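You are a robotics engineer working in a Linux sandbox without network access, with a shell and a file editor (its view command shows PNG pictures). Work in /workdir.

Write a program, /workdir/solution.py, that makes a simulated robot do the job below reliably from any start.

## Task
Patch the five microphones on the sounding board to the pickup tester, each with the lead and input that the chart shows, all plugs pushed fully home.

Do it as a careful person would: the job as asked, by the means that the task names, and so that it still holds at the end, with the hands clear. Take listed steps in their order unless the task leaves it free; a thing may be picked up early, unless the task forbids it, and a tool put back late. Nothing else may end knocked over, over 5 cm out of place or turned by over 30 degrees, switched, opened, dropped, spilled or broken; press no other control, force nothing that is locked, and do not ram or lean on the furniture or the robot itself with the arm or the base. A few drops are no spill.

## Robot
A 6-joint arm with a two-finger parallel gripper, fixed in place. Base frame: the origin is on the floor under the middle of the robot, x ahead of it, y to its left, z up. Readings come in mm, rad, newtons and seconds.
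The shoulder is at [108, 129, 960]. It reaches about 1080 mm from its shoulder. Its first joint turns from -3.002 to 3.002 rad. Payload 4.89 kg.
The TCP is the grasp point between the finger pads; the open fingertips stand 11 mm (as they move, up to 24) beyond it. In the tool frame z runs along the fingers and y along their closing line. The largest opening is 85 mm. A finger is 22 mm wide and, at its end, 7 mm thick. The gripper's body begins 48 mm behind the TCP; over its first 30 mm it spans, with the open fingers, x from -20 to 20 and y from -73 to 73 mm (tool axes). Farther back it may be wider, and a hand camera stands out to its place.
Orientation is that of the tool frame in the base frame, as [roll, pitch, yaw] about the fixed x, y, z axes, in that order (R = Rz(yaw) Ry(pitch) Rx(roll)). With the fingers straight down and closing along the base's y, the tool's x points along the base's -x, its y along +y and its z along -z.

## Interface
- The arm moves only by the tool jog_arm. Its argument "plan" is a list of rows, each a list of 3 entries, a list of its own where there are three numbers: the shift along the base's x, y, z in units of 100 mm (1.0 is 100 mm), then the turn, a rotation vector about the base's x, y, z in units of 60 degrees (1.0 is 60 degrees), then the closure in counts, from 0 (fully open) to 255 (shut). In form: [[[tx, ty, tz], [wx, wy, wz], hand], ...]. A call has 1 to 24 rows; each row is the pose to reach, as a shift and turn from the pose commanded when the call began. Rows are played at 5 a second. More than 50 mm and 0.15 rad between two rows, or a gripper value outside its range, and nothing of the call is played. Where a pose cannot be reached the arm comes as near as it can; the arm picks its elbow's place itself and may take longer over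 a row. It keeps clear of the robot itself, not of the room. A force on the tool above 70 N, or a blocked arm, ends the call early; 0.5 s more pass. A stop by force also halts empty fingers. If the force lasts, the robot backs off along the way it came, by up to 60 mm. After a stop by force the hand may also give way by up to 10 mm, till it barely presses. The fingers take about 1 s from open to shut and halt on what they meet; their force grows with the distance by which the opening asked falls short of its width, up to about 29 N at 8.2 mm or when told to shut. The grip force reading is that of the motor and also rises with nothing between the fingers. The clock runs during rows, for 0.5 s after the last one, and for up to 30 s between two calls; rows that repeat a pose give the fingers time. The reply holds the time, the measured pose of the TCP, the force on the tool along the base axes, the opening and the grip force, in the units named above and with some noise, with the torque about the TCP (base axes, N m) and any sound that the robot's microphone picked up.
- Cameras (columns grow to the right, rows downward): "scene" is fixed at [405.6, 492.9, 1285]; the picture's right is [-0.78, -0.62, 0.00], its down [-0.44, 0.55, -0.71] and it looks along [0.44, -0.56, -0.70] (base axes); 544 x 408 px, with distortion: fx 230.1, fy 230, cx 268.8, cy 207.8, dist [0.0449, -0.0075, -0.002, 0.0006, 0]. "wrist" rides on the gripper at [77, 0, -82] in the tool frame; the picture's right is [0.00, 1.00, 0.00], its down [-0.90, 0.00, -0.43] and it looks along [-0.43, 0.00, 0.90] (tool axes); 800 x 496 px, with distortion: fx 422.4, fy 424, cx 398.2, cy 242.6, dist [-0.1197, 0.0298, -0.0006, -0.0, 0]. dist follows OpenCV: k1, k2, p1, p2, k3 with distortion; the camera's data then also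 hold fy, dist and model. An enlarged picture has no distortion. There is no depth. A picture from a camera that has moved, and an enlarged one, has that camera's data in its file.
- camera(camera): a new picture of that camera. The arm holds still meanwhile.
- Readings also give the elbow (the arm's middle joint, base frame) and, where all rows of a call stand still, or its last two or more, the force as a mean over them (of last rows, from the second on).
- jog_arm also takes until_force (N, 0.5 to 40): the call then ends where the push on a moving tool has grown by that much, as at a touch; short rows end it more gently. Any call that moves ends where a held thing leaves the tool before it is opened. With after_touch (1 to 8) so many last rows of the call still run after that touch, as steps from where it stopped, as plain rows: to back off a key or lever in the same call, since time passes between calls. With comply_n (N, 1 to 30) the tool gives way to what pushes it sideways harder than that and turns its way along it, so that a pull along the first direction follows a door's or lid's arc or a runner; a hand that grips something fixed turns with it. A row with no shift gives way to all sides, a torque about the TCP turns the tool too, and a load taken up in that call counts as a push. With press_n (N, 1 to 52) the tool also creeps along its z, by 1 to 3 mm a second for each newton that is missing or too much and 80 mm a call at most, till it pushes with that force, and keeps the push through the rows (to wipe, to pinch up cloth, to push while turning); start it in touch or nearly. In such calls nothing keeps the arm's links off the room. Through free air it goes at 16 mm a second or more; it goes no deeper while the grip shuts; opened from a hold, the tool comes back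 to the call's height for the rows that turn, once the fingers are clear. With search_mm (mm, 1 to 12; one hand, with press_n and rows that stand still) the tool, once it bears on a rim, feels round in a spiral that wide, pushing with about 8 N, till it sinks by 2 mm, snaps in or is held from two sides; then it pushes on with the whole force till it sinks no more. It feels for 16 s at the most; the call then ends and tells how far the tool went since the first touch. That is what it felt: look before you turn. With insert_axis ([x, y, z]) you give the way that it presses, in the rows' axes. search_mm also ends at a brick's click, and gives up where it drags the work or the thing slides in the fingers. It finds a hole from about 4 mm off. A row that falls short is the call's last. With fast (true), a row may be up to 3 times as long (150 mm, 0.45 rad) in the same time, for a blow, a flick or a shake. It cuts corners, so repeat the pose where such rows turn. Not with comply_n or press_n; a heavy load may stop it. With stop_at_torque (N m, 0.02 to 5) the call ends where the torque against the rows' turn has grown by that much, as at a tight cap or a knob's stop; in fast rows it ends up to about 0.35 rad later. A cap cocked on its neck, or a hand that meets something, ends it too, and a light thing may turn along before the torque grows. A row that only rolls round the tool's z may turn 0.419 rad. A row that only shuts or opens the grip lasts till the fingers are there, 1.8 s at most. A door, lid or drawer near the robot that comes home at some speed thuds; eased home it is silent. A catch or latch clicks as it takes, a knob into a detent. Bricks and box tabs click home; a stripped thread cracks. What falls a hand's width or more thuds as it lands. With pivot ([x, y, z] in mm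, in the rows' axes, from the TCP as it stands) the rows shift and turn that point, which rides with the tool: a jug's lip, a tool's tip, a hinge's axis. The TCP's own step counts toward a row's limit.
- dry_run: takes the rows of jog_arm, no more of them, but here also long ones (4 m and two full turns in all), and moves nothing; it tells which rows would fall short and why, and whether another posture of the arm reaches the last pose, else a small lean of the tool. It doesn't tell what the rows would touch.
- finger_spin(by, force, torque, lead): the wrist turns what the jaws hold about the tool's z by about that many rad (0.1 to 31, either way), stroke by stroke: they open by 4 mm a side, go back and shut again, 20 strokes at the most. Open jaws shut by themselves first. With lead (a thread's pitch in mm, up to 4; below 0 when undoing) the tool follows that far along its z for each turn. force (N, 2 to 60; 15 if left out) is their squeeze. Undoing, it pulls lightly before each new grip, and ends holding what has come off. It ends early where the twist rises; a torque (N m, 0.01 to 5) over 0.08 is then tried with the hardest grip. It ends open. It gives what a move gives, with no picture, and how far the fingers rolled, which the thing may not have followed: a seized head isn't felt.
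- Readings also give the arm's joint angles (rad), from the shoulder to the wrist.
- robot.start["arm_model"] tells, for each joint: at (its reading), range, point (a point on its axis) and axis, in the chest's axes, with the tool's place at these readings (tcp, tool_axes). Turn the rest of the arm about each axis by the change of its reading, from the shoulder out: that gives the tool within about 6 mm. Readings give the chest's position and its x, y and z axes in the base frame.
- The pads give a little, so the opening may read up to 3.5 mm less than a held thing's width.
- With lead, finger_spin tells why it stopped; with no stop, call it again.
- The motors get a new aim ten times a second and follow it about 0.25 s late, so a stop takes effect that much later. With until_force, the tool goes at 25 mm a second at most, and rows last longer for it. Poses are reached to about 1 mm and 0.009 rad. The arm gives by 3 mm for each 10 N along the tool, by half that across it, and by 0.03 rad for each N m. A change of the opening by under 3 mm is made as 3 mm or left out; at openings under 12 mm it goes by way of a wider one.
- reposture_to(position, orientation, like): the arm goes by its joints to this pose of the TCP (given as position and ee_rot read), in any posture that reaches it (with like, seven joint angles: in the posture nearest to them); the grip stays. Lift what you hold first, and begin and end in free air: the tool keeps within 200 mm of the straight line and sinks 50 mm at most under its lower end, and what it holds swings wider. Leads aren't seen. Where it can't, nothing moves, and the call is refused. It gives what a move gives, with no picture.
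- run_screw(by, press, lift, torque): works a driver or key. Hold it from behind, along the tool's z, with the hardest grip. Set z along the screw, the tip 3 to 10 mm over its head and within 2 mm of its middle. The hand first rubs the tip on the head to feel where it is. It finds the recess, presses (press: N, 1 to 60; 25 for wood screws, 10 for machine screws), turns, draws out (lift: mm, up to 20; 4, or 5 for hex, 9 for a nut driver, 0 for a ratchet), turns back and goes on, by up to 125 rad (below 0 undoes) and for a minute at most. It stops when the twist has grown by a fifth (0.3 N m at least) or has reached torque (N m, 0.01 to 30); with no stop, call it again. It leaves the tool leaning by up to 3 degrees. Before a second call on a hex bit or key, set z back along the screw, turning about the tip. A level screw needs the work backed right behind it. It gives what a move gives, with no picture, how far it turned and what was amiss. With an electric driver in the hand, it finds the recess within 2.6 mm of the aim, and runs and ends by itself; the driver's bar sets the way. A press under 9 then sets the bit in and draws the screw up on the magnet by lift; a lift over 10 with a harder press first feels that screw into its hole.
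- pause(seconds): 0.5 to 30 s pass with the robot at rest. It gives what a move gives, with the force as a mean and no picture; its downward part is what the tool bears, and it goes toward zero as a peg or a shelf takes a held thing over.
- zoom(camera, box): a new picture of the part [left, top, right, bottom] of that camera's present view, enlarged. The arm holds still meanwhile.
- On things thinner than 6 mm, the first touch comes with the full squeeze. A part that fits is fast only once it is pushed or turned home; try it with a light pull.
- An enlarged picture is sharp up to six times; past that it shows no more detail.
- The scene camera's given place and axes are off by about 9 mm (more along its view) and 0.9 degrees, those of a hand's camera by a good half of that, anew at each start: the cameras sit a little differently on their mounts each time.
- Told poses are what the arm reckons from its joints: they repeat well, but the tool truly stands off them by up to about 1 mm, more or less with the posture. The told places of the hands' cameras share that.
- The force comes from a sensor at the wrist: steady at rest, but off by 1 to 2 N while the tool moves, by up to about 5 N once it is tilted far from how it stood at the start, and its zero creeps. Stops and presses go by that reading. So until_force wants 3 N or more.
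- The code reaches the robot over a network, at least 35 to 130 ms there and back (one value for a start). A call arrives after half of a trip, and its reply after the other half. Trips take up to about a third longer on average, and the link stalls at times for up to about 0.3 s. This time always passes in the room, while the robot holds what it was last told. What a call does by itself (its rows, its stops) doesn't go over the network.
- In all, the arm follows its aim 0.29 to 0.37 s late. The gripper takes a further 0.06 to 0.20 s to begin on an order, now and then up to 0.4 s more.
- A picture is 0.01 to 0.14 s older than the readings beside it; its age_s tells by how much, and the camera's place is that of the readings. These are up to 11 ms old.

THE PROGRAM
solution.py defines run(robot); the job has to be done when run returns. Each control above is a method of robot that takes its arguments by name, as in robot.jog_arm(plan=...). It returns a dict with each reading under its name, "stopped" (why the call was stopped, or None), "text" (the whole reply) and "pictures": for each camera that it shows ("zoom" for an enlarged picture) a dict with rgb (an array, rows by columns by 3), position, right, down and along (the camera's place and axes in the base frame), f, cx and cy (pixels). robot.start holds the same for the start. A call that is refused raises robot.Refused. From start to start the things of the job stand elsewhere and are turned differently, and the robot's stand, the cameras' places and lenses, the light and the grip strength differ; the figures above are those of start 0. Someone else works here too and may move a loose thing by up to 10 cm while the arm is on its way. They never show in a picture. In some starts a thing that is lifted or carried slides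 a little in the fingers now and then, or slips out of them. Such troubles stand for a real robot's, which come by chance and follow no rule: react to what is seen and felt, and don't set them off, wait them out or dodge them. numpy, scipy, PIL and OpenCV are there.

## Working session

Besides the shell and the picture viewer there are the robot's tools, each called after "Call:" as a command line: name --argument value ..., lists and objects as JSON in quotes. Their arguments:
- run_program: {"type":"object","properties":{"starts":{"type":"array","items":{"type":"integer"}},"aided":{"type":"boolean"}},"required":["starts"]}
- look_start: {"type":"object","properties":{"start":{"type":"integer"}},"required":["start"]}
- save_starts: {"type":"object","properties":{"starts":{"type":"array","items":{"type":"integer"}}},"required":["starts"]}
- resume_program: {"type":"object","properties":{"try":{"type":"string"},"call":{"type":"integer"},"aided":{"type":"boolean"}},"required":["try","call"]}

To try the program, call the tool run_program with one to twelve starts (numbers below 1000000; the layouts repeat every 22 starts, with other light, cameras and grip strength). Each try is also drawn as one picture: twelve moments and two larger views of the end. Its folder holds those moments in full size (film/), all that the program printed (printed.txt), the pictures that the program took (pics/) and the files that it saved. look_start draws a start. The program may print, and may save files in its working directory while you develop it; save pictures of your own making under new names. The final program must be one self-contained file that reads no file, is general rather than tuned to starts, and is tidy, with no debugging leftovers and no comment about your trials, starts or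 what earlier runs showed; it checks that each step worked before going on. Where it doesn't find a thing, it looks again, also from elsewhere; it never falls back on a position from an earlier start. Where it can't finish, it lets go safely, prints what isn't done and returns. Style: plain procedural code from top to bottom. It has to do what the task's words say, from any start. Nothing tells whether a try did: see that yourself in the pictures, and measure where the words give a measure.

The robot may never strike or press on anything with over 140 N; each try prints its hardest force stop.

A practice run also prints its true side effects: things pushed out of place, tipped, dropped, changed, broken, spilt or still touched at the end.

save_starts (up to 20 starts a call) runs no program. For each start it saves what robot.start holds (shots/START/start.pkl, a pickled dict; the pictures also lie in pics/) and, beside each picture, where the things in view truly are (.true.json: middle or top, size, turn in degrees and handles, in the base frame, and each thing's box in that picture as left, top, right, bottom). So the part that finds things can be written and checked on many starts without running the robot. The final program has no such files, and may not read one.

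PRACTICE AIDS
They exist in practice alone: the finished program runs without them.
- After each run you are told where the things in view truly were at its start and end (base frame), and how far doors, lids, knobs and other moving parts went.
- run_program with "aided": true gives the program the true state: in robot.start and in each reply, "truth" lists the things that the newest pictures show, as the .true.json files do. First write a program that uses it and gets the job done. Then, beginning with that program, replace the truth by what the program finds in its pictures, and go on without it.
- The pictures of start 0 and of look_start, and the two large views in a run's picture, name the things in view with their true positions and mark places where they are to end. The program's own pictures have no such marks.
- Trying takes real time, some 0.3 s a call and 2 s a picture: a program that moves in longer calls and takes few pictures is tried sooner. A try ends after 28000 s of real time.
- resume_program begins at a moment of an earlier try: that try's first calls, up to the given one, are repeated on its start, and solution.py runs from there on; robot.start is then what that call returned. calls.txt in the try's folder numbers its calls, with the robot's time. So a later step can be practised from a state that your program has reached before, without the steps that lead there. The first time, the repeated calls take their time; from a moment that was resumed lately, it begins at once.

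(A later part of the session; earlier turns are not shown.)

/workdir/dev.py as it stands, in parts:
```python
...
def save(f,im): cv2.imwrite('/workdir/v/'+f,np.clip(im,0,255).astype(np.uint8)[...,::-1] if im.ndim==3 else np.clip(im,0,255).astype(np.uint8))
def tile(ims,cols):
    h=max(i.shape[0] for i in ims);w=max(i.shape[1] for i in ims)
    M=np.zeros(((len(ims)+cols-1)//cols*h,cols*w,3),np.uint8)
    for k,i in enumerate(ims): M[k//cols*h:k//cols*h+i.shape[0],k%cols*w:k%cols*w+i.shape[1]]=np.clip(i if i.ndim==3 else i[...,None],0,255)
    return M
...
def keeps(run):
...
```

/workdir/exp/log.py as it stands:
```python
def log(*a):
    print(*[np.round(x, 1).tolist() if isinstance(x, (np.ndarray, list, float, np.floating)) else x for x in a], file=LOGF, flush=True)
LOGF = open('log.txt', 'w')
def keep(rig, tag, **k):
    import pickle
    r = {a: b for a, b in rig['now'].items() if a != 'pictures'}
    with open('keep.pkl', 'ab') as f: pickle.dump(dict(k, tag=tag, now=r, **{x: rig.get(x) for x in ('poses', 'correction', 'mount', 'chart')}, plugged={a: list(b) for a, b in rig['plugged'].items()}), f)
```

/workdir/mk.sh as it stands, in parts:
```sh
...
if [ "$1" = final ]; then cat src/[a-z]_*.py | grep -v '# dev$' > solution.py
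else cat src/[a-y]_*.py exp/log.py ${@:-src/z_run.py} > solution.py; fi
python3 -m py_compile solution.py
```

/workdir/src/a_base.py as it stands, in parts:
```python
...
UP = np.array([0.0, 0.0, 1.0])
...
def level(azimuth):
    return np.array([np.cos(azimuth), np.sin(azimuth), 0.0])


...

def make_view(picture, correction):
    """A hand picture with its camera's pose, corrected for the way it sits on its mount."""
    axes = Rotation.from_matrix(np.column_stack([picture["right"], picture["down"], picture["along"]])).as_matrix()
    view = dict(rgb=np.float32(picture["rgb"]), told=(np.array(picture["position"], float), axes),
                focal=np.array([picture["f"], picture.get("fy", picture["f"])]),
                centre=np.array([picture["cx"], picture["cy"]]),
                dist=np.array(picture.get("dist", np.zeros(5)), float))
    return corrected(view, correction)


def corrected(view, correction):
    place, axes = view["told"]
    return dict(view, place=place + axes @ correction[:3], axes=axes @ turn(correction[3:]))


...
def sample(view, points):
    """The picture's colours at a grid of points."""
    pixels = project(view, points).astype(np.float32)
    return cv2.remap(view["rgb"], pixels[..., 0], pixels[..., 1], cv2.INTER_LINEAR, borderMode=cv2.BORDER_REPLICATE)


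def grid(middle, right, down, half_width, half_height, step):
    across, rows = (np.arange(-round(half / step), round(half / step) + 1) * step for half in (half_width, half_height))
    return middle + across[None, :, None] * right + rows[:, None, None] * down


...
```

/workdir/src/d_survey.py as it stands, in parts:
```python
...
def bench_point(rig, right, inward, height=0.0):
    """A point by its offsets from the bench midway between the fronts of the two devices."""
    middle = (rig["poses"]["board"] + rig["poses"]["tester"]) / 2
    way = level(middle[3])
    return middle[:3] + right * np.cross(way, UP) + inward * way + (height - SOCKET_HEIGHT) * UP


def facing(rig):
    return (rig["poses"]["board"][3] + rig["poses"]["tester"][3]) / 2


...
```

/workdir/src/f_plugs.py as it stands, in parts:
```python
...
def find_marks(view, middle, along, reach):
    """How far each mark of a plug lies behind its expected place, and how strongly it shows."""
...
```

Call:
run_program --starts '[2,7,18]'

```text
start 2: the program ran to its end; ended at 852 s after 421 calls; force stops 0; side effects: none; picture: runs/014_start2/film.png
truly, at the start (base frame, mm): red patch lead middle [639.0, 379.0, 743.0]; red jack plug middle [475.0, 209.0, 747.0], turned -48.0 degrees; red jack plug middle [804.0, 548.0, 747.0], turned -48.0 degrees; white patch lead middle [725.0, 344.0, 743.0]; white jack plug middle [560.0, 174.0, 747.0], turned -48.0 degrees; white jack plug middle [890.0, 513.0, 747.0], turned -48.0 degrees; green patch lead middle [638.0, 502.0, 743.0]; green jack plug middle [479.0, 330.0, 747.0], turned -44.0 degrees; green jack plug middle [792.0, 678.0, 747.0], turned -47.0 degrees; yellow patch lead middle [686.0, 366.0, 743.0]; yellow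 jack plug middle [529.0, 190.0, 747.0], turned -46.0 degrees; yellow jack plug middle [845.0, 542.0, 747.0], turned -46.0 degrees; blue patch lead middle [637.0, 531.0, 744.0]; blue jack plug middle [462.0, 384.0, 747.0], turned -36.0 degrees; blue jack plug middle [831.0, 661.0, 747.0], turned -48.0 degrees
truly, at the end (base frame, mm): red patch lead middle [578.0, 389.0, 761.0]; red jack plug middle [399.0, 339.0, 786.0], turned -157.0 degrees; red jack plug middle [624.0, 564.0, 786.0], turned 45.0 degrees; white patch lead middle [596.0, 370.0, 763.0]; white jack plug middle [430.0, 370.0, 786.0], turned 46.0 degrees; white jack plug middle [596.0, 536.0, 786.0], turned 45.0 degrees; green patch lead middle [637.0, 472.0, 765.0]; green jack plug middle [461.0, 401.0, 786.0], turned -135.0 degrees; green jack plug middle [709.0, 649.0, 786.0], turned 24.0 degrees; yellow patch lead middle [656.0, 429.0, 762.0]; yellow jack plug middle [492.0, 433.0, 786.0], turned 45.0 degrees; yellow jack plug middle [652.0, 592.0, 786.0], turned 40.0 degrees; blue patch lead middle [659.0, 460.0, 767.0]; blue jack plug middle [524.0, 464.0, 786.0], turned 46.0 degrees; blue jack plug middle [680.0, 621.0, 786.0], turned -114.0 degrees; patch chart middle [454.0, 736.0, 873.0], turned 39.0 degrees
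sockets seen in 7 pictures, misfit 0.09 mm
blue lead pushed home in the tester
trying again: the plug does not lie straight in the fingers
trying again: the plug does not lie straight in the fingers
green lead pushed home in the board
green lead pushed home in the tester
blue lead pushed home in the board
red lead pushed home in the board
trying again: the plug cannot be pushed home as it lies in the fingers
red lead pushed home in the tester
yellow lead pushed home in the tester
yellow lead pushed home in the board
white lead pushed home in the board
white lead pushed home in the tester
all five microphones are patched

start 7: the program ran to its end; ended at 1004 s after 578 calls; force stops 0; side effects: pt yellow lead a on the floor; pt yellow lead b on the floor; picture: runs/014_start7/film.png
truly, at the start (base frame, mm): red patch lead middle [608.0, 280.0, 743.0]; red jack plug middle [438.0, 115.0, 747.0], turned -50.0 degrees; red jack plug middle [779.0, 443.0, 747.0], turned -50.0 degrees; white patch lead middle [662.0, 215.0, 743.0]; white jack plug middle [494.0, 62.0, 747.0], turned -32.0 degrees; white jack plug middle [833.0, 372.0, 747.0], turned -39.0 degrees; green patch lead middle [541.0, 388.0, 743.0]; green jack plug middle [367.0, 227.0, 747.0], turned -52.0 degrees; green jack plug middle [716.0, 547.0, 747.0], turned -51.0 degrees; yellow patch lead middle [721.0, 294.0, 744.0]; yellow jack plug middle [582.0, 106.0, 747.0], turned 152.0 degrees; yellow jack plug middle [886.0, 462.0, 747.0], turned -40.0 degrees; blue patch lead middle [583.0, 313.0, 743.0]; blue jack plug middle [420.0, 142.0, 747.0], turned -48.0 degrees; blue jack plug middle [747.0, 484.0, 747.0], turned -47.0 degrees; patch chart middle [292.0, 543.0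, 873.0], turned 50.0 degrees
truly, at the end (base frame, mm): red patch lead middle [539.0, 280.0, 760.0]; red jack plug middle [364.0, 233.0, 786.0], turned -137.0 degrees; red jack plug middle [589.0, 458.0, 786.0], turned 44.0 degrees; white patch lead middle [516.0, 103.0, 726.0]; white jack plug middle [395.0, 264.0, 786.0], turned 60.0 degrees; white jack plug middle [569.0, 38.0, 554.0], turned -42.0 degrees; green patch lead middle [603.0, 366.0, 768.0]; green jack plug middle [426.0, 295.0, 786.0], turned -135.0 degrees; green jack plug middle [673.0, 543.0, 786.0], turned -135.0 degrees; yellow patch lead middle [851.0, 265.0, 7.0]; yellow jack plug middle [914.0, 284.0, 7.0], turned -102.0 degrees; yellow jack plug middle [982.0, 358.0, 7.0], turned -32.0 degrees; blue patch lead middle [649.0, 349.0, 761.0]; blue jack plug middle [488.0, 358.0, 786.0], turned 46.0 degrees; blue jack plug middle [645.0, 514.0, 786.0], turned 19.0 degrees; patch chart middle [292.0, 543.0, 873.0], turned 50.0 degrees
sockets seen in 6 pictures, misfit 0.10 mm
green lead pushed home in the tester
green lead pushed home in the board
blue lead pushed home in the tester
blue lead pushed home in the board
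red lead pushed home in the board
trying again: the arm was stopped: stopped in row 2: the force on the tool changed by as much as was asked; the commanded pose now lies on the row's line, as far along as the tool got
trying again: the plug does not lie straight in the fingers
red lead pushed home in the tester
white lead pushed home in the board
trying again: the yellow lead is not in view
trying again: the yellow lead is not in view
trying again: the yellow lead is not in view
trying again: the yellow lead is not in view
trying again: the yellow lead is not in view
not done: yellow lead to the board, yellow lead to the tester, white lead to the tester

start 18: the program ran to its end; ended at 1042 s after 606 calls; force stops 0; side effects: pt yellow lead a on the floor; pt yellow lead b on the floor; picture: runs/014_start18/film.png
truly, at the start (base frame, mm): red patch lead middle [580.0, 324.0, 743.0]; red jack plug middle [418.0, 151.0, 747.0], turned -47.0 degrees; red jack plug middle [743.0, 495.0, 747.0], turned -47.0 degrees; white patch lead middle [705.0, 318.0, 743.0]; white jack plug middle [538.0, 153.0, 747.0], turned -52.0 degrees; white jack plug middle [862.0, 491.0, 747.0], turned -48.0 degrees; green patch lead middle [522.0, 379.0, 743.0]; green jack plug middle [348.0, 218.0, 747.0], turned -52.0 degrees; green jack plug middle [697.0, 537.0, 747.0], turned -51.0 degrees; yellow patch lead middle [627.0, 259.0, 744.0]; yellow jack plug middle [451.0, 100.0, 747.0], turned 128.0 degrees; yellow jack plug middle [814.0, 403.0, 747.0], turned -50.0 degrees; blue patch lead middle [486.0, 398.0, 743.0]; blue jack plug middle [311.0, 239.0, 747.0], turned -52.0 degrees; blue jack plug middle [662.0, 557.0, 747.0], turned -51.0 degrees
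truly, at the end (base frame, mm): red patch lead middle [509.0, 313.0, 769.0]; red jack plug middle [329.0, 268.0, 786.0], turned 87.0 degrees; red jack plug middle [553.0, 493.0, 786.0], turned 45.0 degrees; white patch lead middle [532.0, 192.0, 727.0]; white jack plug middle [360.0, 299.0, 786.0], turned -158.0 degrees; white jack plug middle [596.0, 151.0, 556.0], turned -66.0 degrees; green patch lead middle [570.0, 400.0, 768.0]; green jack plug middle [391.0, 331.0, 786.0], turned 46.0 degrees; green jack plug middle [638.0, 578.0, 786.0], turned 23.0 degrees; yellow patch lead middle [671.0, 119.0, 5.0]; yellow jack plug middle [814.0, 306.0, 7.0], turned 145.0 degrees; blue patch lead middle [614.0, 387.0, 761.0]; blue jack plug middle [453.0, 393.0, 786.0], turned -136.0 degrees; blue jack plug middle [610.0, 550.0, 786.0], turned -134.0 degrees; patch chart middle [355.0, 646.0, 873.0], turned 55.0 degrees
sockets seen in 6 pictures, misfit 0.14 mm
blue lead pushed home in the tester
trying again: the plug does not lie straight in the fingers
blue lead pushed home in the board
green lead pushed home in the tester
trying again: something lies in the way of the fingers
trying again: the plug does not lie straight in the fingers
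green lead pushed home in the board
red lead pushed home in the board
red lead pushed home in the tester
white lead pushed home in the board
trying again: the yellow lead is not in view
trying again: the yellow lead is not in view
trying again: the yellow lead is not in view
trying again: the yellow lead is not in view
trying again: the yellow lead is not in view
not done: yellow lead to the board, yellow lead to the tester, white lead to the tester
```

```bash
cd /workdir && cat > ov.py <<'E'
# ov.py run [first last] : rectified overviews of a run
from dev import *
import sys
run='runs/'+sys.argv[1]; K=[k for k in keeps(run) if k['tag']=='patch' and k['patch'][2]==230]
a,b=(int(x) for x in sys.argv[2:4]) if len(sys.argv)>3 else (0,12)
ims=[]
for i in range(a,min(b,len(K)//2)):
    k,l=K[2*i],K[2*i+1]; w=level(facing(k)); r=np.cross(w,UP)
    pts=grid(bench_point(k,0,-130,3),r,-w,350,165,1.5)
    A,B=sample(k['view'],pts),sample(l['view'],pts); A[:,233:]=B[:,233:]
    A=np.ascontiguousarray(A); cv2.putText(A,'%d t%d'%(i,k['now']['time']),(3,210),0,0.5,(255,0,255),2); ims.append(A)
save('ov.png',tile(ims,3))
E
python3 ov.py 014_start7; cp v/ov.png v/ov7.png; python3 ov.py 014_start18; grep -v "push\|down\|socket" runs/014_start7/log.txt | head -60 | cut -c1-200
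```

```text
seen w(-240,-215) b(-236,-111) w(196,-241) y(-147,-247) y(298,-214) r(209,-150) g(237,-34) r(-242,-141) g(-212,-14) b(215,-101)
== green tester 0 46.8
grasp (0, 0, -20, 49) 0.7
held [2.3, 2.1, 2.0, 2.0] [7.099999904632568, 5.099999904632568, 7.400000095367432, 5.300000190734863] tip [-2.4, -0.0, 0.4] misfit 0.1
held [-0.0, -0.2, -0.1, -0.1] [5.0, 4.699999809265137, 8.5, 7.099999904632568] tip [0.0, -0.0, 0.0] misfit 0.2
enter 0 0 5.4 1.0
seen w(196,-242) y(-146,-247) y(298,-214) w(-241,-215) b(-236,-111) r(209,-150) r(-242,-142) g(-160,-32) b(215,-101)
== green board 0 107.2
grasp (0, 0, 20, 49) 0.7
held [0.0, -0.0, -0.4, -0.5] [5.599999904632568, 10.699999809265137, 7.900000095367432, 6.0] tip [0.0, 0.0, -0.2] misfit 0.2
held [0.0, 0.0, -0.1, -0.1] [3.700000047683716, 5.599999904632568, 8.300000190734863, 6.0] tip [-0.1, -0.0, 0.1] misfit 0.1
enter 0 0 6.0 0.8
seen w(197,-241) y(-147,-247) y(299,-214) b(-236,-111) w(-241,-215) r(-242,-142) r(209,-150) b(214,-101)
== blue tester 0 161.7
grasp (0, 5, 0, 49) 4.0
held [2.2, 1.8, 1.6, 1.3] [7.099999904632568, 6.5, 9.0, 8.5] tip [-2.0, 0.0, -0.6] misfit 0.5
held [-0.0, -0.3, 0.1, 0.0] [5.199999809265137, 7.300000190734863, 9.600000381469727, 8.600000381469727] tip [-0.1, -0.0, 0.2] misfit 0.7
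enter 0 0 6.5 1.3
seen y(-147,-247) w(197,-241) y(298,-214) w(-240,-215) r(209,-150) b(-209,-129) r(-242,-141)
== blue board 0 218.0
grasp (0, 0, -10, 52) 3.5
held [0.2, 0.0, -0.2, -0.5] [4.599999904632568, 7.400000095367432, 8.199999809265137, 6.699999809265137] tip [0.0, 0.0, -0.5] misfit 0.2
held [-0.0, -0.2, 0.0, -0.0] [4.400000095367432, 6.400000095367432, 9.300000190734863, 7.099999904632568] tip [0.0, 0.0, -0.1] misfit 0.4
enter 0 0 5.5 1.6
seen y(-147,-247) w(197,-241) y(298,-214) w(-241,-216) r(210,-151) r(-242,-139)
== red board 0 274.1
grasp (0, 5, 0, 49) 4.0
held [0.2, 0.1, -0.4, -0.8] [4.900000095367432, 11.5, 8.800000190734863, 7.0] tip [0.0, 0.0, -0.7] misfit 0.2
held [0.0, -0.0, 0.1, 0.0] [4.0, 9.300000190734863, 9.5, 7.599999904632568] tip [-0.0, 0.0, -0.1] misfit 0.2
enter 0 0 5.5 1.2
seen y(298,-214) w(196,-242) y(-148,-247) w(-240,-215) r(164,-56)
== red tester 0 326.7
grasp (8, 20, -5, 52) 1.1
TROUBLE the arm was stopped: stopped in row 2: the force on the tool changed by as much as was asked; the commanded pose now lies on the row's line, as far along as the tool got
seen w(196,-241) y(298,-214) r(162,-20)
== red tester 1 344.5
seen w(-240,-215) y(-147,-247) r(161,-20)
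== red tester 2 354.1
tug [95.7, -39.0] [22.1, -90.8] 15.1
pinch 2.7 25.7
drawn 2.7 [-1.2, -0.3, -2.8]
seen r(85,-36) y(298,-214) y(-147,-247) w(197,-241) w(-239,-214)
== red tester 0 384.2
grasp (8, 10, 0, 52) 3.7
held [3.4, 3.0, 2.7, 2.5] [0.30000001192092896, 10.5, 9.0, 8.100000381469727] tip [-3.5, -0.0, -0.0] misfit 0.4
TROUBLE the plug does not lie straight in the fingers
seen r(86,-38) w(196,-241) y(298,-213) y(-144,-255)
== red tester 1 407.2
grasp (0, 10, 0, 49) 3.7
held [1.9, 1.8, 1.6, 1.4] [3.799999952316284, 11.0, 9.399999618530273, 8.5] tip [-1.7, 0.0, -0.7] misfit 0.1
held [0.0, -0.1, 0.0, -0.0] [4.800000190734863, 8.199999809265137, 8.300000190734863, 8.800000190734863] tip [-0.0, 0.0, -0.1] misfit 0.4
enter 0 0 5.4 2.1
seen y(-146,-247) w(197,-241) y(299,-214) w(-240,-215)
== white board 0 459.6
grasp (0, 5, 0, 49) 4.0
held [-0.0, -0.2, -0.4, -0.7] [5.599999904632568, 6.0, 11.100000381469727, 9.199999809265137] tip [0.1, 0.0, -0.3] misfit 0.4
held [0.1, -0.1, 0.1, -0.0] [4.099999904632568, 9.399999618530273, 12.300000190734863, 10.699999809265137] tip [-0.1, 0.0, -0.0] misfit 0.5
enter 0 0 6.2 1.1
seen
== white tester 0 516.7
```

View /workdir/v/ov7.png

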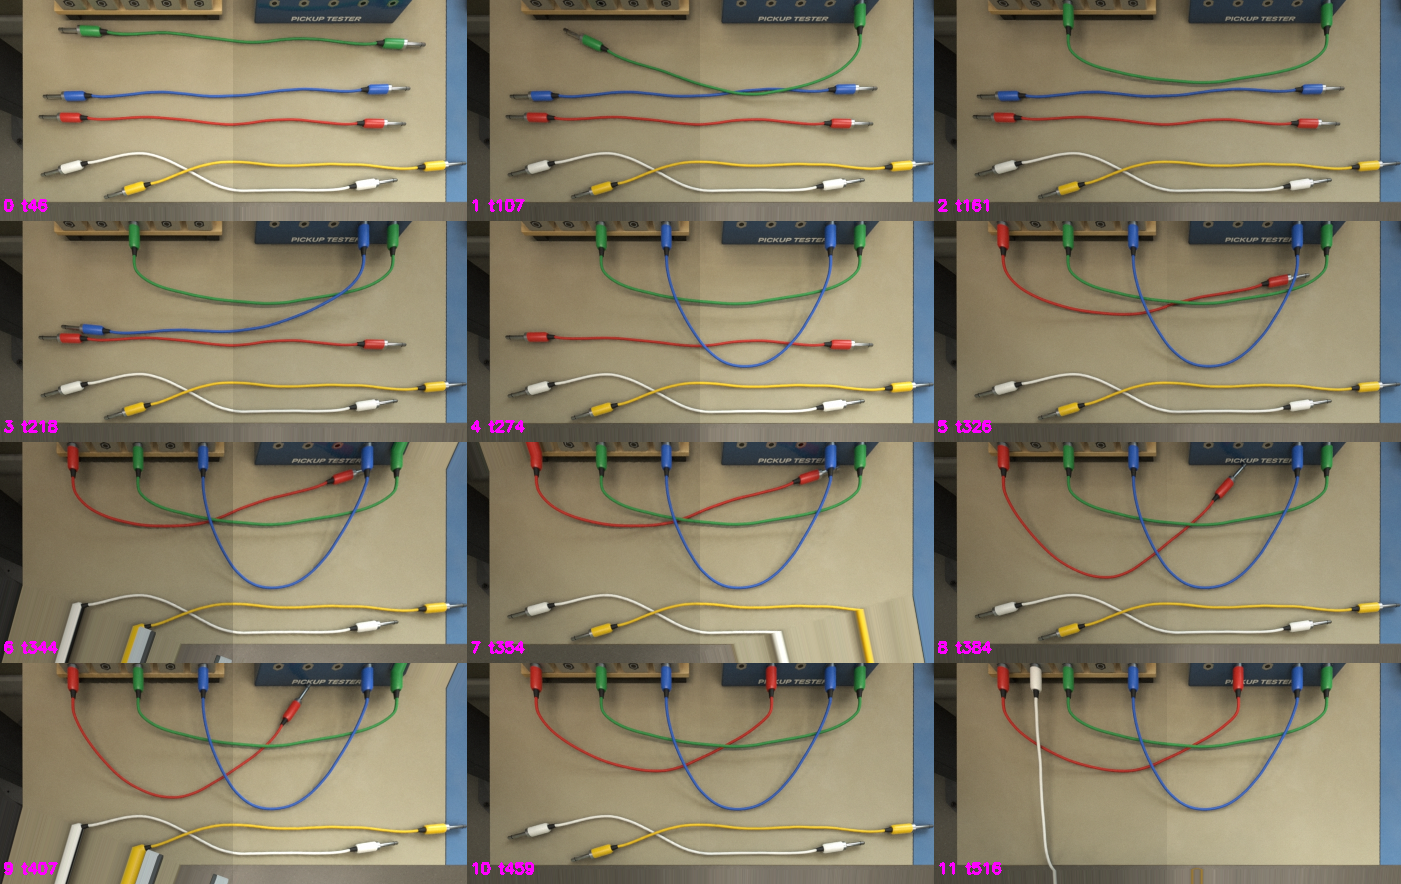

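View /workdir/v/ov.png

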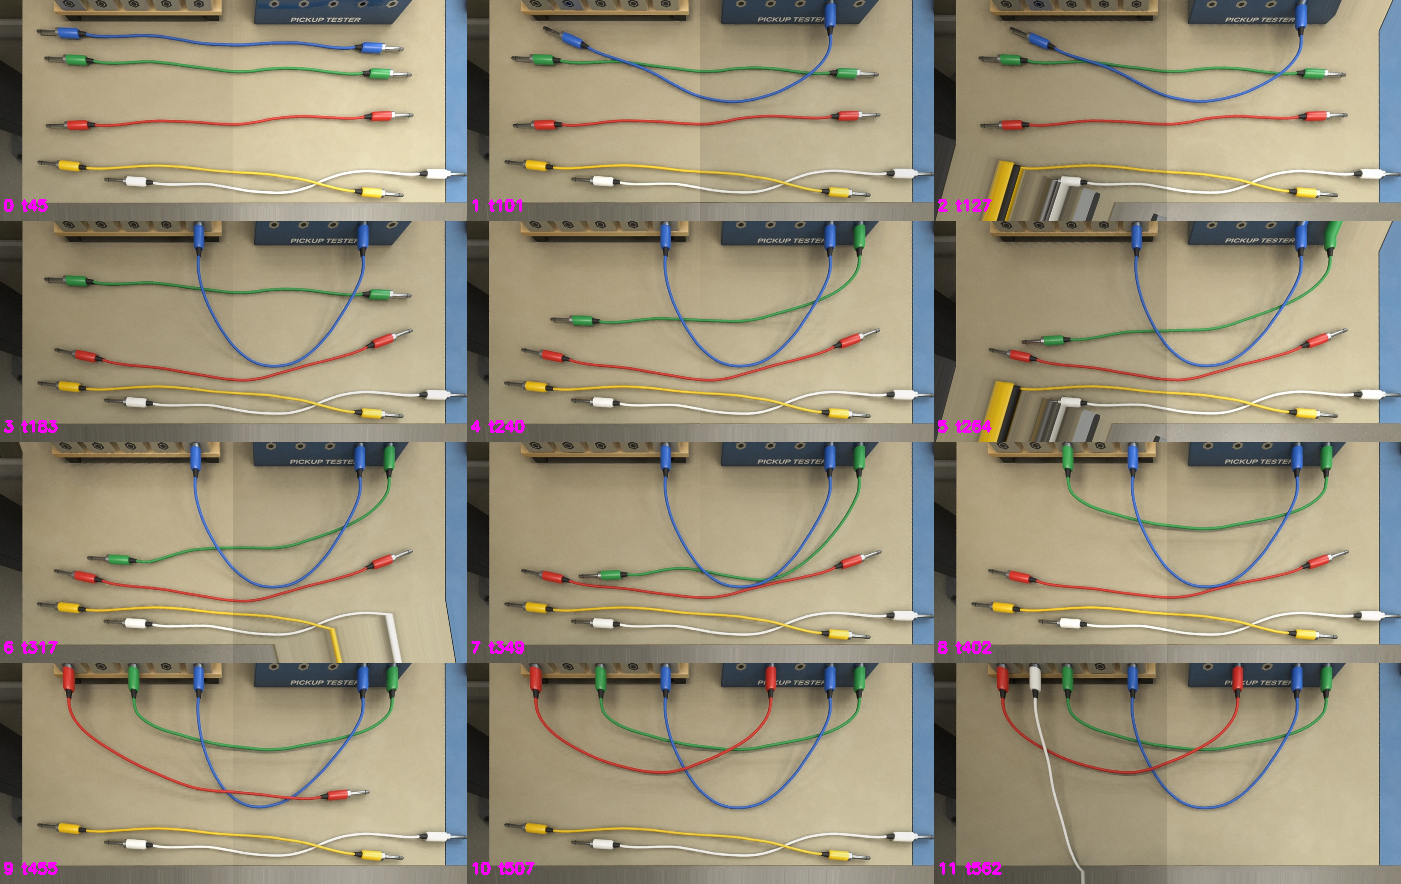

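```bash
cd /workdir && python3 - <<'E'
p='exp/log.py'; s=open(p).read()
s=s.replace("np.round(x, 1).tolist()","np.round(np.array(x, float), 1).tolist()")
open(p,'w').write(s)
E
grep -v "push\|down" runs/014_start7/log.txt | sed -n '61,110p' | sed -E 's/([0-9]\.[0-9])[0-9]{5,}/\1/g' | cut -c1-150; echo; grep -v "push\|socket\|seen" runs/014_start18/log.txt | sed -E 's/([0-9]\.[0-9])[0-9]{5,}/\1/g' | sed -n '7,45p' | cut -c1-150
```

```text
socket red board -0.0 [-11.2, -9.9, -9.8, -10.2] [-0.0, 10.1, 9.1, 7.5] 1.0
socket yellow board -4.0 [-14.0, -13.1, -13.5, -14.5] [4.6, 5.3, -0.0, 0.1] 0.0
socket green board 0.0 [-12.6, -10.0, -9.8, -10.1] [4.8, 7.4, 8.1, 6.0] 1.0
socket blue board 0.0 [-14.0, -11.0, -9.8, -10.1] [2.7, 0.5, 9.3, 8.1] 1.0
socket white board 0.1 [-13.6, -10.6, -9.7, -10.1] [4.5, 1.6, 12.3, 9.6] 1.0
socket red tester -0.2 [-10.6, -10.0, -10.0, -10.3] [-0.2, 9.8, 9.8, 7.4] 1.0
socket yellow tester 11.3 [4.6, 2.1, 1.2, 1.4] [4.1, 0.3, 0.2, 0.3] 0.0
socket green tester -0.1 [-9.6, -10.0, -10.0, -10.2] [0.1, 7.4, 7.9, 6.0] 1.0
socket blue tester 0.0 [-8.8, -9.8, -9.8, -10.2] [0.4, 7.3, 9.8, 7.0] 1.0
socket white tester 19.5 [10.1, 10.2, 10.0, 9.0] [1.2, 0.2, 0.1, 0.1] 0.1
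seen
== white tester 1 525.9
socket red board 0.1 [-11.3, -9.8, -9.8, -10.1] [-0.1, 10.3, 9.1, 7.6] 1.0
socket yellow board -3.5 [-13.9, -13.0, -14.2, -12.8] [4.5, 5.9, 0.0, 0.1] 0.0
socket green board 0.2 [-12.6, -10.0, -9.7, -10.0] [4.5, 6.8, 7.9, 6.0] 1.0
socket blue board 0.1 [-13.9, -10.8, -9.7, -10.0] [2.9, 0.6, 9.3, 7.9] 1.0
socket white board 0.2 [-13.6, -10.7, -9.6, -10.0] [4.5, 0.6, 12.3, 9.1] 1.0
socket red tester -0.2 [-11.0, -10.1, -10.0, -10.4] [-0.2, 9.6, 9.6, 7.5] 1.0
socket yellow tester 16.0 [4.4, 5.6, 6.0, 6.0] [4.0, 0.1, -0.1, 0.3] 0.0
socket green tester -0.2 [-9.3, -10.0, -10.1, -10.2] [0.1, 7.5, 7.8, 5.6] 1.0
socket blue tester -0.0 [-9.3, -9.8, -9.8, -10.2] [0.5, 7.0, 9.3, 6.9] 1.0
socket white tester 19.5 [10.1, 10.9, 9.5, 9.4] [1.2, 0.2, 0.1, 0.1] 0.1
seen
== white tester 2 534.9
tug [-151.0, -287.4] [-120.2, -171.4] 18.7
pinch 0.0 20.9
drawn 0.0 [-0.3, -0.2, -0.5]
seen
== white tester 0 566.5
socket red board 0.0 [-11.1, -9.8, -9.8, -10.1] [0.0, 10.5, 9.6, 7.5] 1.0
socket yellow board -2.0 [-13.9, -13.1, -12.4, -11.5] [4.5, 5.0, 0.1, 0.2] 0.0
socket green board 0.1 [-12.6, -10.0, -9.8, -10.0] [4.5, 7.5, 8.1, 6.0] 1.0
socket blue board 0.1 [-13.9, -11.0, -9.7, -10.1] [2.9, 0.5, 9.0, 8.0] 1.0
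socket white board 0.1 [-13.6, -10.7, -9.7, -10.1] [4.5, 0.6, 12.5, 9.8] 1.0
socket red tester -0.2 [-7.1, -10.0, -10.0, -10.4] [0.4, 10.0, 9.6, 7.4] 1.0
socket yellow tester 12.9 [4.4, 3.3, 2.9, 2.9] [4.0, 0.5, -0.1, 0.1] 0.0
socket green tester -0.2 [-10.6, -10.1, -10.1, -10.3] [0.0, 7.5, 7.9, 5.6] 1.0
socket blue tester -0.0 [-9.4, -9.9, -9.8, -10.2] [0.5, 7.0, 9.5, 7.1] 1.0
socket white tester 19.8 [10.0, 9.7, 10.0, 9.6] [1.1, 0.2, 0.1, 0.2] 0.1
seen
== white tester 1 576.0
socket red board -0.1 [-11.3, -10.0, -10.0, -10.3] [0.0, 10.3, 9.5, 7.4] 1.0
socket yellow board -2.6 [-14.1, -13.2, -12.8, -12.4] [4.5, 5.4, 0.1, 0.1] 0.0
socket green board -0.1 [-12.8, -10.2, -10.0, -10.2] [4.5, 7.0, 7.9, 5.8] 1.0
socket blue board -0.1 [-14.1, -11.1, -9.9, -10.2] [2.9, 0.6, 9.6, 8.1] 1.0
socket white board -0.0 [-13.8, -11.0, -9.9, -10.2] [4.5, 0.4, 12.6, 9.8] 1.0
socket red tester -0.1 [-10.6, -9.9, -9.9, -10.2] [-0.2, 9.8, 9.5, 7.5] 1.0
socket yellow tester 15.8 [4.8, 5.8, 5.3, 6.3] [4.0, 0.2, -0.1, 0.3] 0.0
socket green tester -0.0 [-10.7, -9.8, -9.9, -10.1] [0.0, 8.0, 7.6, 5.5] 1.0
socket blue tester 0.1 [-9.2, -9.6, -9.7, -10.0] [0.4, 7.1, 9.8, 7.0] 1.0

== blue board 0 101.7
grasp (-16, 40, 0, 52) 0.5
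down -0.1 [1.2, -2.2, 1.0]
held [0.5, -0.6, -0.5, -0.8] [0.1, 6.3, 9.0, 1.6] tip [-1.2, -0.1, 2.3] misfit 1.3
TROUBLE the plug does not lie straight in the fingers
== blue board 1 127.8
grasp (0, 0, 20, 52) 0.7
down -0.3 [0.5, 0.7, -0.8]
held [0.1, -0.0, -0.2, -0.2] [5.6, 11.3, 9.6, 8.0] tip [-0.3, -0.0, 0.5] misfit 0.2
held [-0.0, -0.0, -0.1, -0.1] [4.4, 7.1, 9.6, 9.5] tip [0.0, -0.0, 0.0] misfit 0.0
enter 0 0 6.1 0.4
== green tester 0 183.7
grasp (0, 5, 0, 49) 4.0
down 0.2 [-0.1, 0.2, 1.6]
held [1.6, 1.5, 1.2, 1.3] [6.9, 6.0, 8.3, 8.1] tip [-1.9, -0.0, 0.8] misfit 0.4
held [-0.0, -0.0, -0.0, 0.0] [5.0, 6.1, 8.6, 8.0] tip [-0.1, -0.0, 0.2] misfit 0.1
enter 0 0 6.6 1.8
== green board 0 240.8
grasp (0, 5, 0, 49) 4.0
down 12.8 [0.1, 0.0, 0.8]
down 12.8 [0.0, 0.3, 1.0]
TROUBLE something lies in the way of the fingers
== green board 1 264.1
grasp (0, 5, 0, 49) 4.0
down 0.3 [0.3, 0.1, 0.4]
held [0.5, 0.3, 0.2, 0.3] [4.5, 9.8, 7.9, 6.4] tip [-0.8, -0.0, 0.9] misfit 0.3
held [5.6, 0.5, -3.0, -6.4] [7.9, 14.5, 9.3, 8.1] tip [-3.7, 0.1, -4.8] misfit 6.9
down 4.4 [0.2, 0.1, 2.5]
down 4.3 [-0.1, -0.8, 2.4]
TROUBLE the plug does not lie straight in the fingers
== green board 2 317.9
tug [-123.8, -142.8] [-87.6, -159.6] 20.7
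down 0.1 [0.7, 0.6, 0.1]
pinch 2.8 31.8
drawn 2.8 [0.7, 0.5, -0.2]
== green board 0 349.1
grasp (0, 0, -10, 49) 3.5
down 0.6 [0.4, 0.6, 0.4]
held [-0.0, -0.2, -0.3, -0.1] [4.6, 6.1, 8.0, 6.4] tip [-0.4, -0.0, 1.1] misfit 0.4
```

```bash
cd /workdir && grep -v "push\|socket\|seen" runs/014_start2/log.txt | sed -E 's/([0-9]\.[0-9])[0-9]{5,}/\1/g' | sed -n '7,75p' | cut -c1-150; grep socket runs/014_start2/log.txt | sed -E 's/([0-9]\.[0-9])[0-9]{5,}/\1/g'; python3 ov.py 014_start2 0 15
```

```text
enter 0 0 5.7 0.4
== blue board 0 122.6
== blue board 1 132.4
== blue board 2 141.5
tug [-28.3, -39.2] [78.0, -145.0] 15.7
down 0.4 [0.4, -0.2, 0.2]
pinch 2.4 34.9
drawn 2.4 [0.3, -0.1, 0.0]
== blue board 0 184.7
grasp (0, 5, 0, 49) 4.0
down 0.3 [-0.3, -0.1, 1.7]
held [-0.2, -0.1, -0.3, -0.5] [0.1, 7.5, 10.8, 7.3] tip [0.5, -0.0, -0.8] misfit 0.2
TROUBLE the plug does not lie straight in the fingers
== blue board 1 208.4
grasp (0, 5, 0, 49) 4.0
down 0.6 [0.3, -0.1, 0.1]
held [-0.2, -0.1, 0.1, 0.1] [0.0, 7.6, 10.3, 7.3] tip [0.4, -0.0, -0.3] misfit 0.1
TROUBLE the plug does not lie straight in the fingers
== blue board 2 231.7
tug [16.8, -114.4] [166.3, -127.1] 17.0
down 0.2 [0.4, 0.0, 0.5]
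pinch 2.8 35.0
drawn 2.8 [0.1, -0.7, -0.1]
== green board 0 275.0
grasp (0, 5, 0, 49) 4.0
down 0.4 [0.0, 0.1, 0.0]
held [-0.5, -0.4, -0.6, -0.6] [6.0, 10.0, 8.3, 5.8] tip [0.6, -0.0, -0.1] misfit 0.2
held [0.0, -0.0, -0.0, -0.0] [4.5, 7.0, 9.8, 6.6] tip [-0.1, 0.0, 0.1] misfit 0.0
enter 0 0 5.8 1.2
== green tester 0 331.8
grasp (0, 15, -5, 52) 2.0
down 0.0 [0.7, -0.5, 0.9]
held [-0.4, -0.4, -0.4, -0.4] [6.5, 9.3, 8.3, 6.0] tip [0.4, -0.0, 0.1] misfit 0.1
held [-0.0, 0.1, 0.1, 0.0] [4.6, 10.0, 10.1, 7.6] tip [0.1, -0.0, -0.4] misfit 0.1
enter 0 0 5.7 0.4
== blue board 0 393.0
grasp (0, 10, 0, 52) 2.5
down 0.4 [-0.2, -0.5, 0.3]
held [-0.4, 1.0, 0.8, 0.2] [4.3, 8.1, 11.3, 8.3] tip [2.3, -0.0, -5.4] misfit 1.0
held [0.0, 0.2, 0.1, -0.1] [4.5, 8.0, 10.1, 7.9] tip [0.4, -0.0, -1.1] misfit 0.3
enter 0 0 6.0 0.5
== red board 0 448.2
grasp (0, 5, 0, 49) 4.0
down 0.1 [-0.1, 0.6, -0.5]
held [-1.0, -1.0, -1.3, -1.4] [5.5, 12.5, 9.3, 7.5] tip [1.1, -0.0, -0.1] misfit 0.2
held [0.8, 0.3, -1.4, -2.2] [4.5, 8.3, 11.1, 7.9] tip [-0.2, -0.0, -1.5] misfit 0.1
enter 0 0 5.9 0.4
== red tester 0 504.2
grasp (0, 0, 10, 49) 3.3
down 0.0 [1.2, 1.0, 0.4]
held [-0.6, -0.7, -0.6, -0.6] [5.5, 8.1, 9.3, 8.0] tip [0.6, 0.0, 0.1] misfit 0.2
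held [1.0, 1.3, 0.6, 0.1] [4.9, 8.3, 11.3, 8.1] tip [-0.1, -0.0, -2.4] misfit 0.5
down 0.9 [1.4, 1.1, 0.3]
== red tester 1 555.4
grasp (0, 0, 10, 49) 3.5
down -0.1 [1.0, 1.0, 0.9]
held [0.2, 0.2, 0.3, 0.3] [5.4, 8.0, 9.3, 8.3] tip [-0.2, 0.0, 0.0] misfit 0.1
held [-0.0, 0.1, 0.1, -0.0] [5.0, 8.3, 11.3, 8.1] tip [0.2, -0.0, -0.5] misfit 0.1
enter 0 0 6.3 0.2
== yellow tester 0 613.1
grasp (0, 10, 0, 49) 3.7
down 0.5 [0.3, 0.0, 1.1]
held [0.2, 0.2, 0.1, 0.0] [4.1, 7.9, 10.3, 11.1] tip [-0.1, -0.0, -0.2] misfit 0.1
held [1.4, 0.9, -1.5, -3.0] [4.5, 7.0, 12.8, 10.6] tip [0.1, -0.0, -3.5] misfit 0.5
enter 0 0 5.5 1.1
== yellow board 0 672.2
grasp (0, 5, 0, 49) 4.0
down 0.3 [0.1, 0.6, 0.1]
held [-0.8, -0.8, -1.1, -1.2] [5.1, 10.1, 11.6, 9.6] tip [1.0, -0.0, -0.3] misfit 0.2
socket red board 12.4 [2.6, 2.4, 2.9, 1.9] [4.3, 0.3, 0.1, 0.2] 0.0
socket yellow board 23.4 [12.9, 13.6, 13.2, 13.7] [2.5, 0.1, 0.0, 4.6] 0.0
socket green board -4.2 [-13.9, -12.6, -14.1, -14.4] [4.9, 5.8, 0.1, 0.2] 0.0
socket blue board 21.5 [12.8, 11.0, 12.0, 11.0] [2.4, 0.8, 0.2, 5.3] 0.0
socket white board 24.2 [12.8, 14.6, 13.7, 14.7] [1.7, 0.3, 0.6, 5.3] 1.0
socket red tester 24.0 [12.5, 14.2, 13.6, 14.4] [1.7, 0.4, 7.0, 0.3] 0.0
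socket yellow tester 19.0 [4.6, 7.6, 8.9, 9.0] [4.4, 0.3, 7.0, 0.2] 0.0
socket green tester 19.1 [10.0, 9.4, 9.9, 8.2] [1.2, 0.2, 0.4, 5.5] 0.0
socket blue tester 0.1 [-10.1, -9.9, -9.8, -10.0] [0.1, 7.8, 9.6, 8.1] 1.0
socket white tester 20.1 [10.2, 9.7, 10.9, 9.3] [1.5, 0.3, 0.2, 4.1] 1.0
socket red board 14.0 [2.5, 4.0, 4.2, 3.8] [4.3, 0.2, 0.2, 0.3] 0.0
socket yellow board 23.1 [12.8, 12.0, 12.6, 13.6] [2.5, 0.3, 0.1, 4.8] 0.0
socket green board -3.6 [-13.9, -12.7, -13.2, -14.0] [4.9, 5.0, 0.1, 0.2] 0.0
socket blue board -3.3 [-14.0, -12.7, -13.9, -12.6] [2.4, 5.6, 1.0, 1.2] 0.0
socket white board 22.2 [12.6, 11.6, 12.4, 12.0] [2.4, 0.2, 0.5, 4.9] 1.0
socket red tester 23.0 [12.2, 13.8, 13.4, 12.5] [1.8, 0.2, 6.8, 0.2] 0.0
socket yellow tester 18.2 [4.3, 7.0, 8.7, 7.7] [4.4, 0.2, 7.1, 0.2] 0.0
socket green tester 18.6 [9.6, 8.3, 9.4, 7.8] [1.1, 0.2, 0.4, 5.1] 0.0
socket blue tester -0.2 [-9.4, -10.2, -10.2, -10.3] [0.1, 7.6, 10.0, 7.4] 1.0
socket white tester 18.9 [9.9, 10.0, 8.7, 9.1] [1.5, 0.3, 0.2, 4.5] 1.0
socket red board 0.4 [-11.3, -9.5, -9.5, -9.8] [0.1, 10.6, 10.5, 8.1] 1.0
socket yellow board 0.3 [-12.5, -9.9, -9.6, -9.8] [3.5, 6.1, 12.1, 10.1] 1.0
socket green board 0.3 [-12.4, -9.7, -9.6, -9.7] [4.6, 8.3, 8.6, 6.5] 1.0
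socket blue board 0.3 [-13.9, -10.9, -9.6, -9.8] [2.5, 0.3, 9.6, 8.0] 1.0
socket white board 0.3 [-13.5, -10.6, -9.6, -9.8] [4.6, 0.5, 13.3, 11.3] 1.0
socket red tester 0.1 [-6.4, -9.6, -9.8, -10.0] [0.6, 9.1, 10.0, 8.1] 1.0
socket yellow tester 0.1 [-8.5, -9.8, -9.8, -10.0] [2.0, 7.5, 12.1, 10.5] 1.0
socket green tester 0.1 [-11.2, -9.9, -9.8, -9.9] [0.0, 8.3, 8.3, 6.8] 1.0
socket blue tester 0.1 [-8.1, -9.9, -9.8, -10.0] [0.4, 8.1, 9.1, 7.5] 1.0
socket white tester 0.0 [-9.8, -10.0, -9.8, -10.1] [0.1, 4.5, 12.8, 12.1] 1.0
```

View /workdir/v/ov.png

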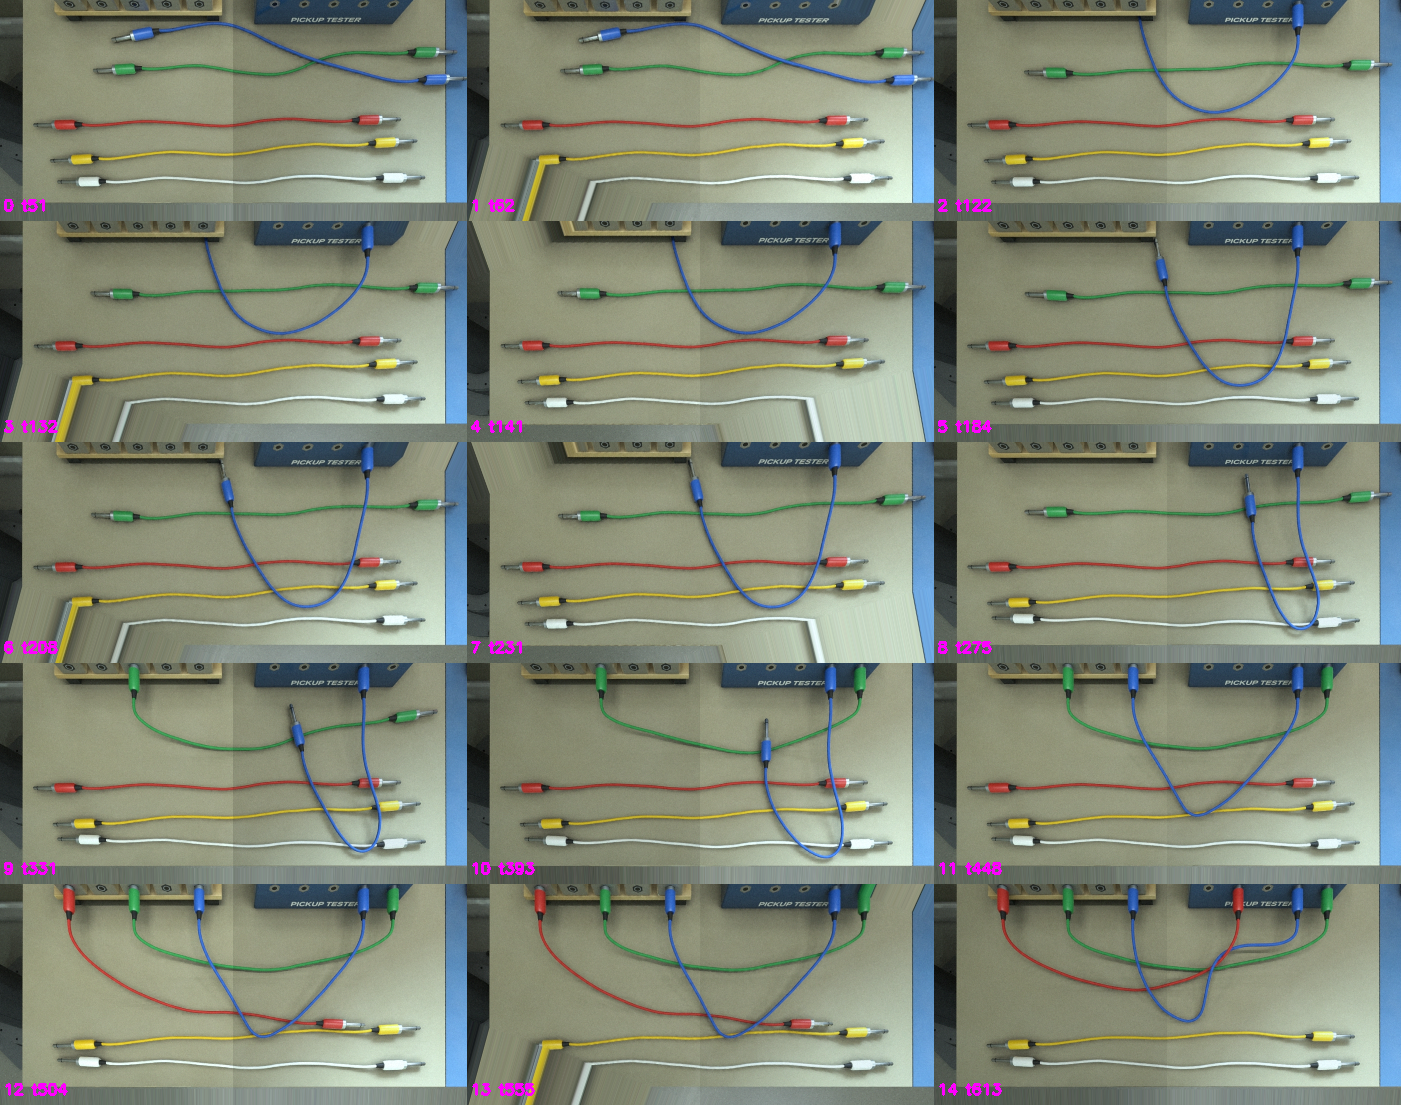

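```bash
cd /workdir && cat > hv.py <<'E'
# hv.py run:index ... : in-hand pictures
from dev import *
import sys
ims=[]; C={}
for a in sys.argv[1:]:
    run,t=a.split(':'); 
    if run not in C: C[run]=[k for k in keeps('runs/'+run) if k['tag']=='held']
    k=min(C[run],key=lambda k:abs(k['now']['time']-float(t)))
    im=k['view']['rgb']; h,w=im.shape[:2]; im=np.ascontiguousarray(cv2.resize(im[:,w//2-h//3:w//2+h//3],(300,450)))
    cv2.putText(im,'%s t%d'%(run[4:],k['now']['time']),(3,20),0,0.5,(255,0,255),1); ims.append(im)
    v=corrected(dict(k['view'],told=k['mount']),k['correction']); sh,st=find_marks(v,*k['hold'],12); print(a,sh,st)
save('hv.png',tile(ims,5))
E
python3 hv.py 014_start2:200 014_start7:400 014_start18:118 014_start18:290 014_start2:645
```

```text
014_start2:200 [-0.2  -0.12 -0.32 -0.52] [0.01 0.75 1.08 0.73]
014_start7:400 [3.44 3.04 2.72 2.52] [0.03 1.05 0.9  0.81]
014_start18:118 [ 0.52 -0.6  -0.52 -0.76] [0.01 0.63 0.9  0.16]
014_start18:290 [ 5.56  0.52 -2.96 -6.4 ] [0.79 1.45 0.94 0.82]
014_start2:645 [ 1.36  0.92 -1.52 -3.  ] [0.46 0.71 1.29 1.06]
```

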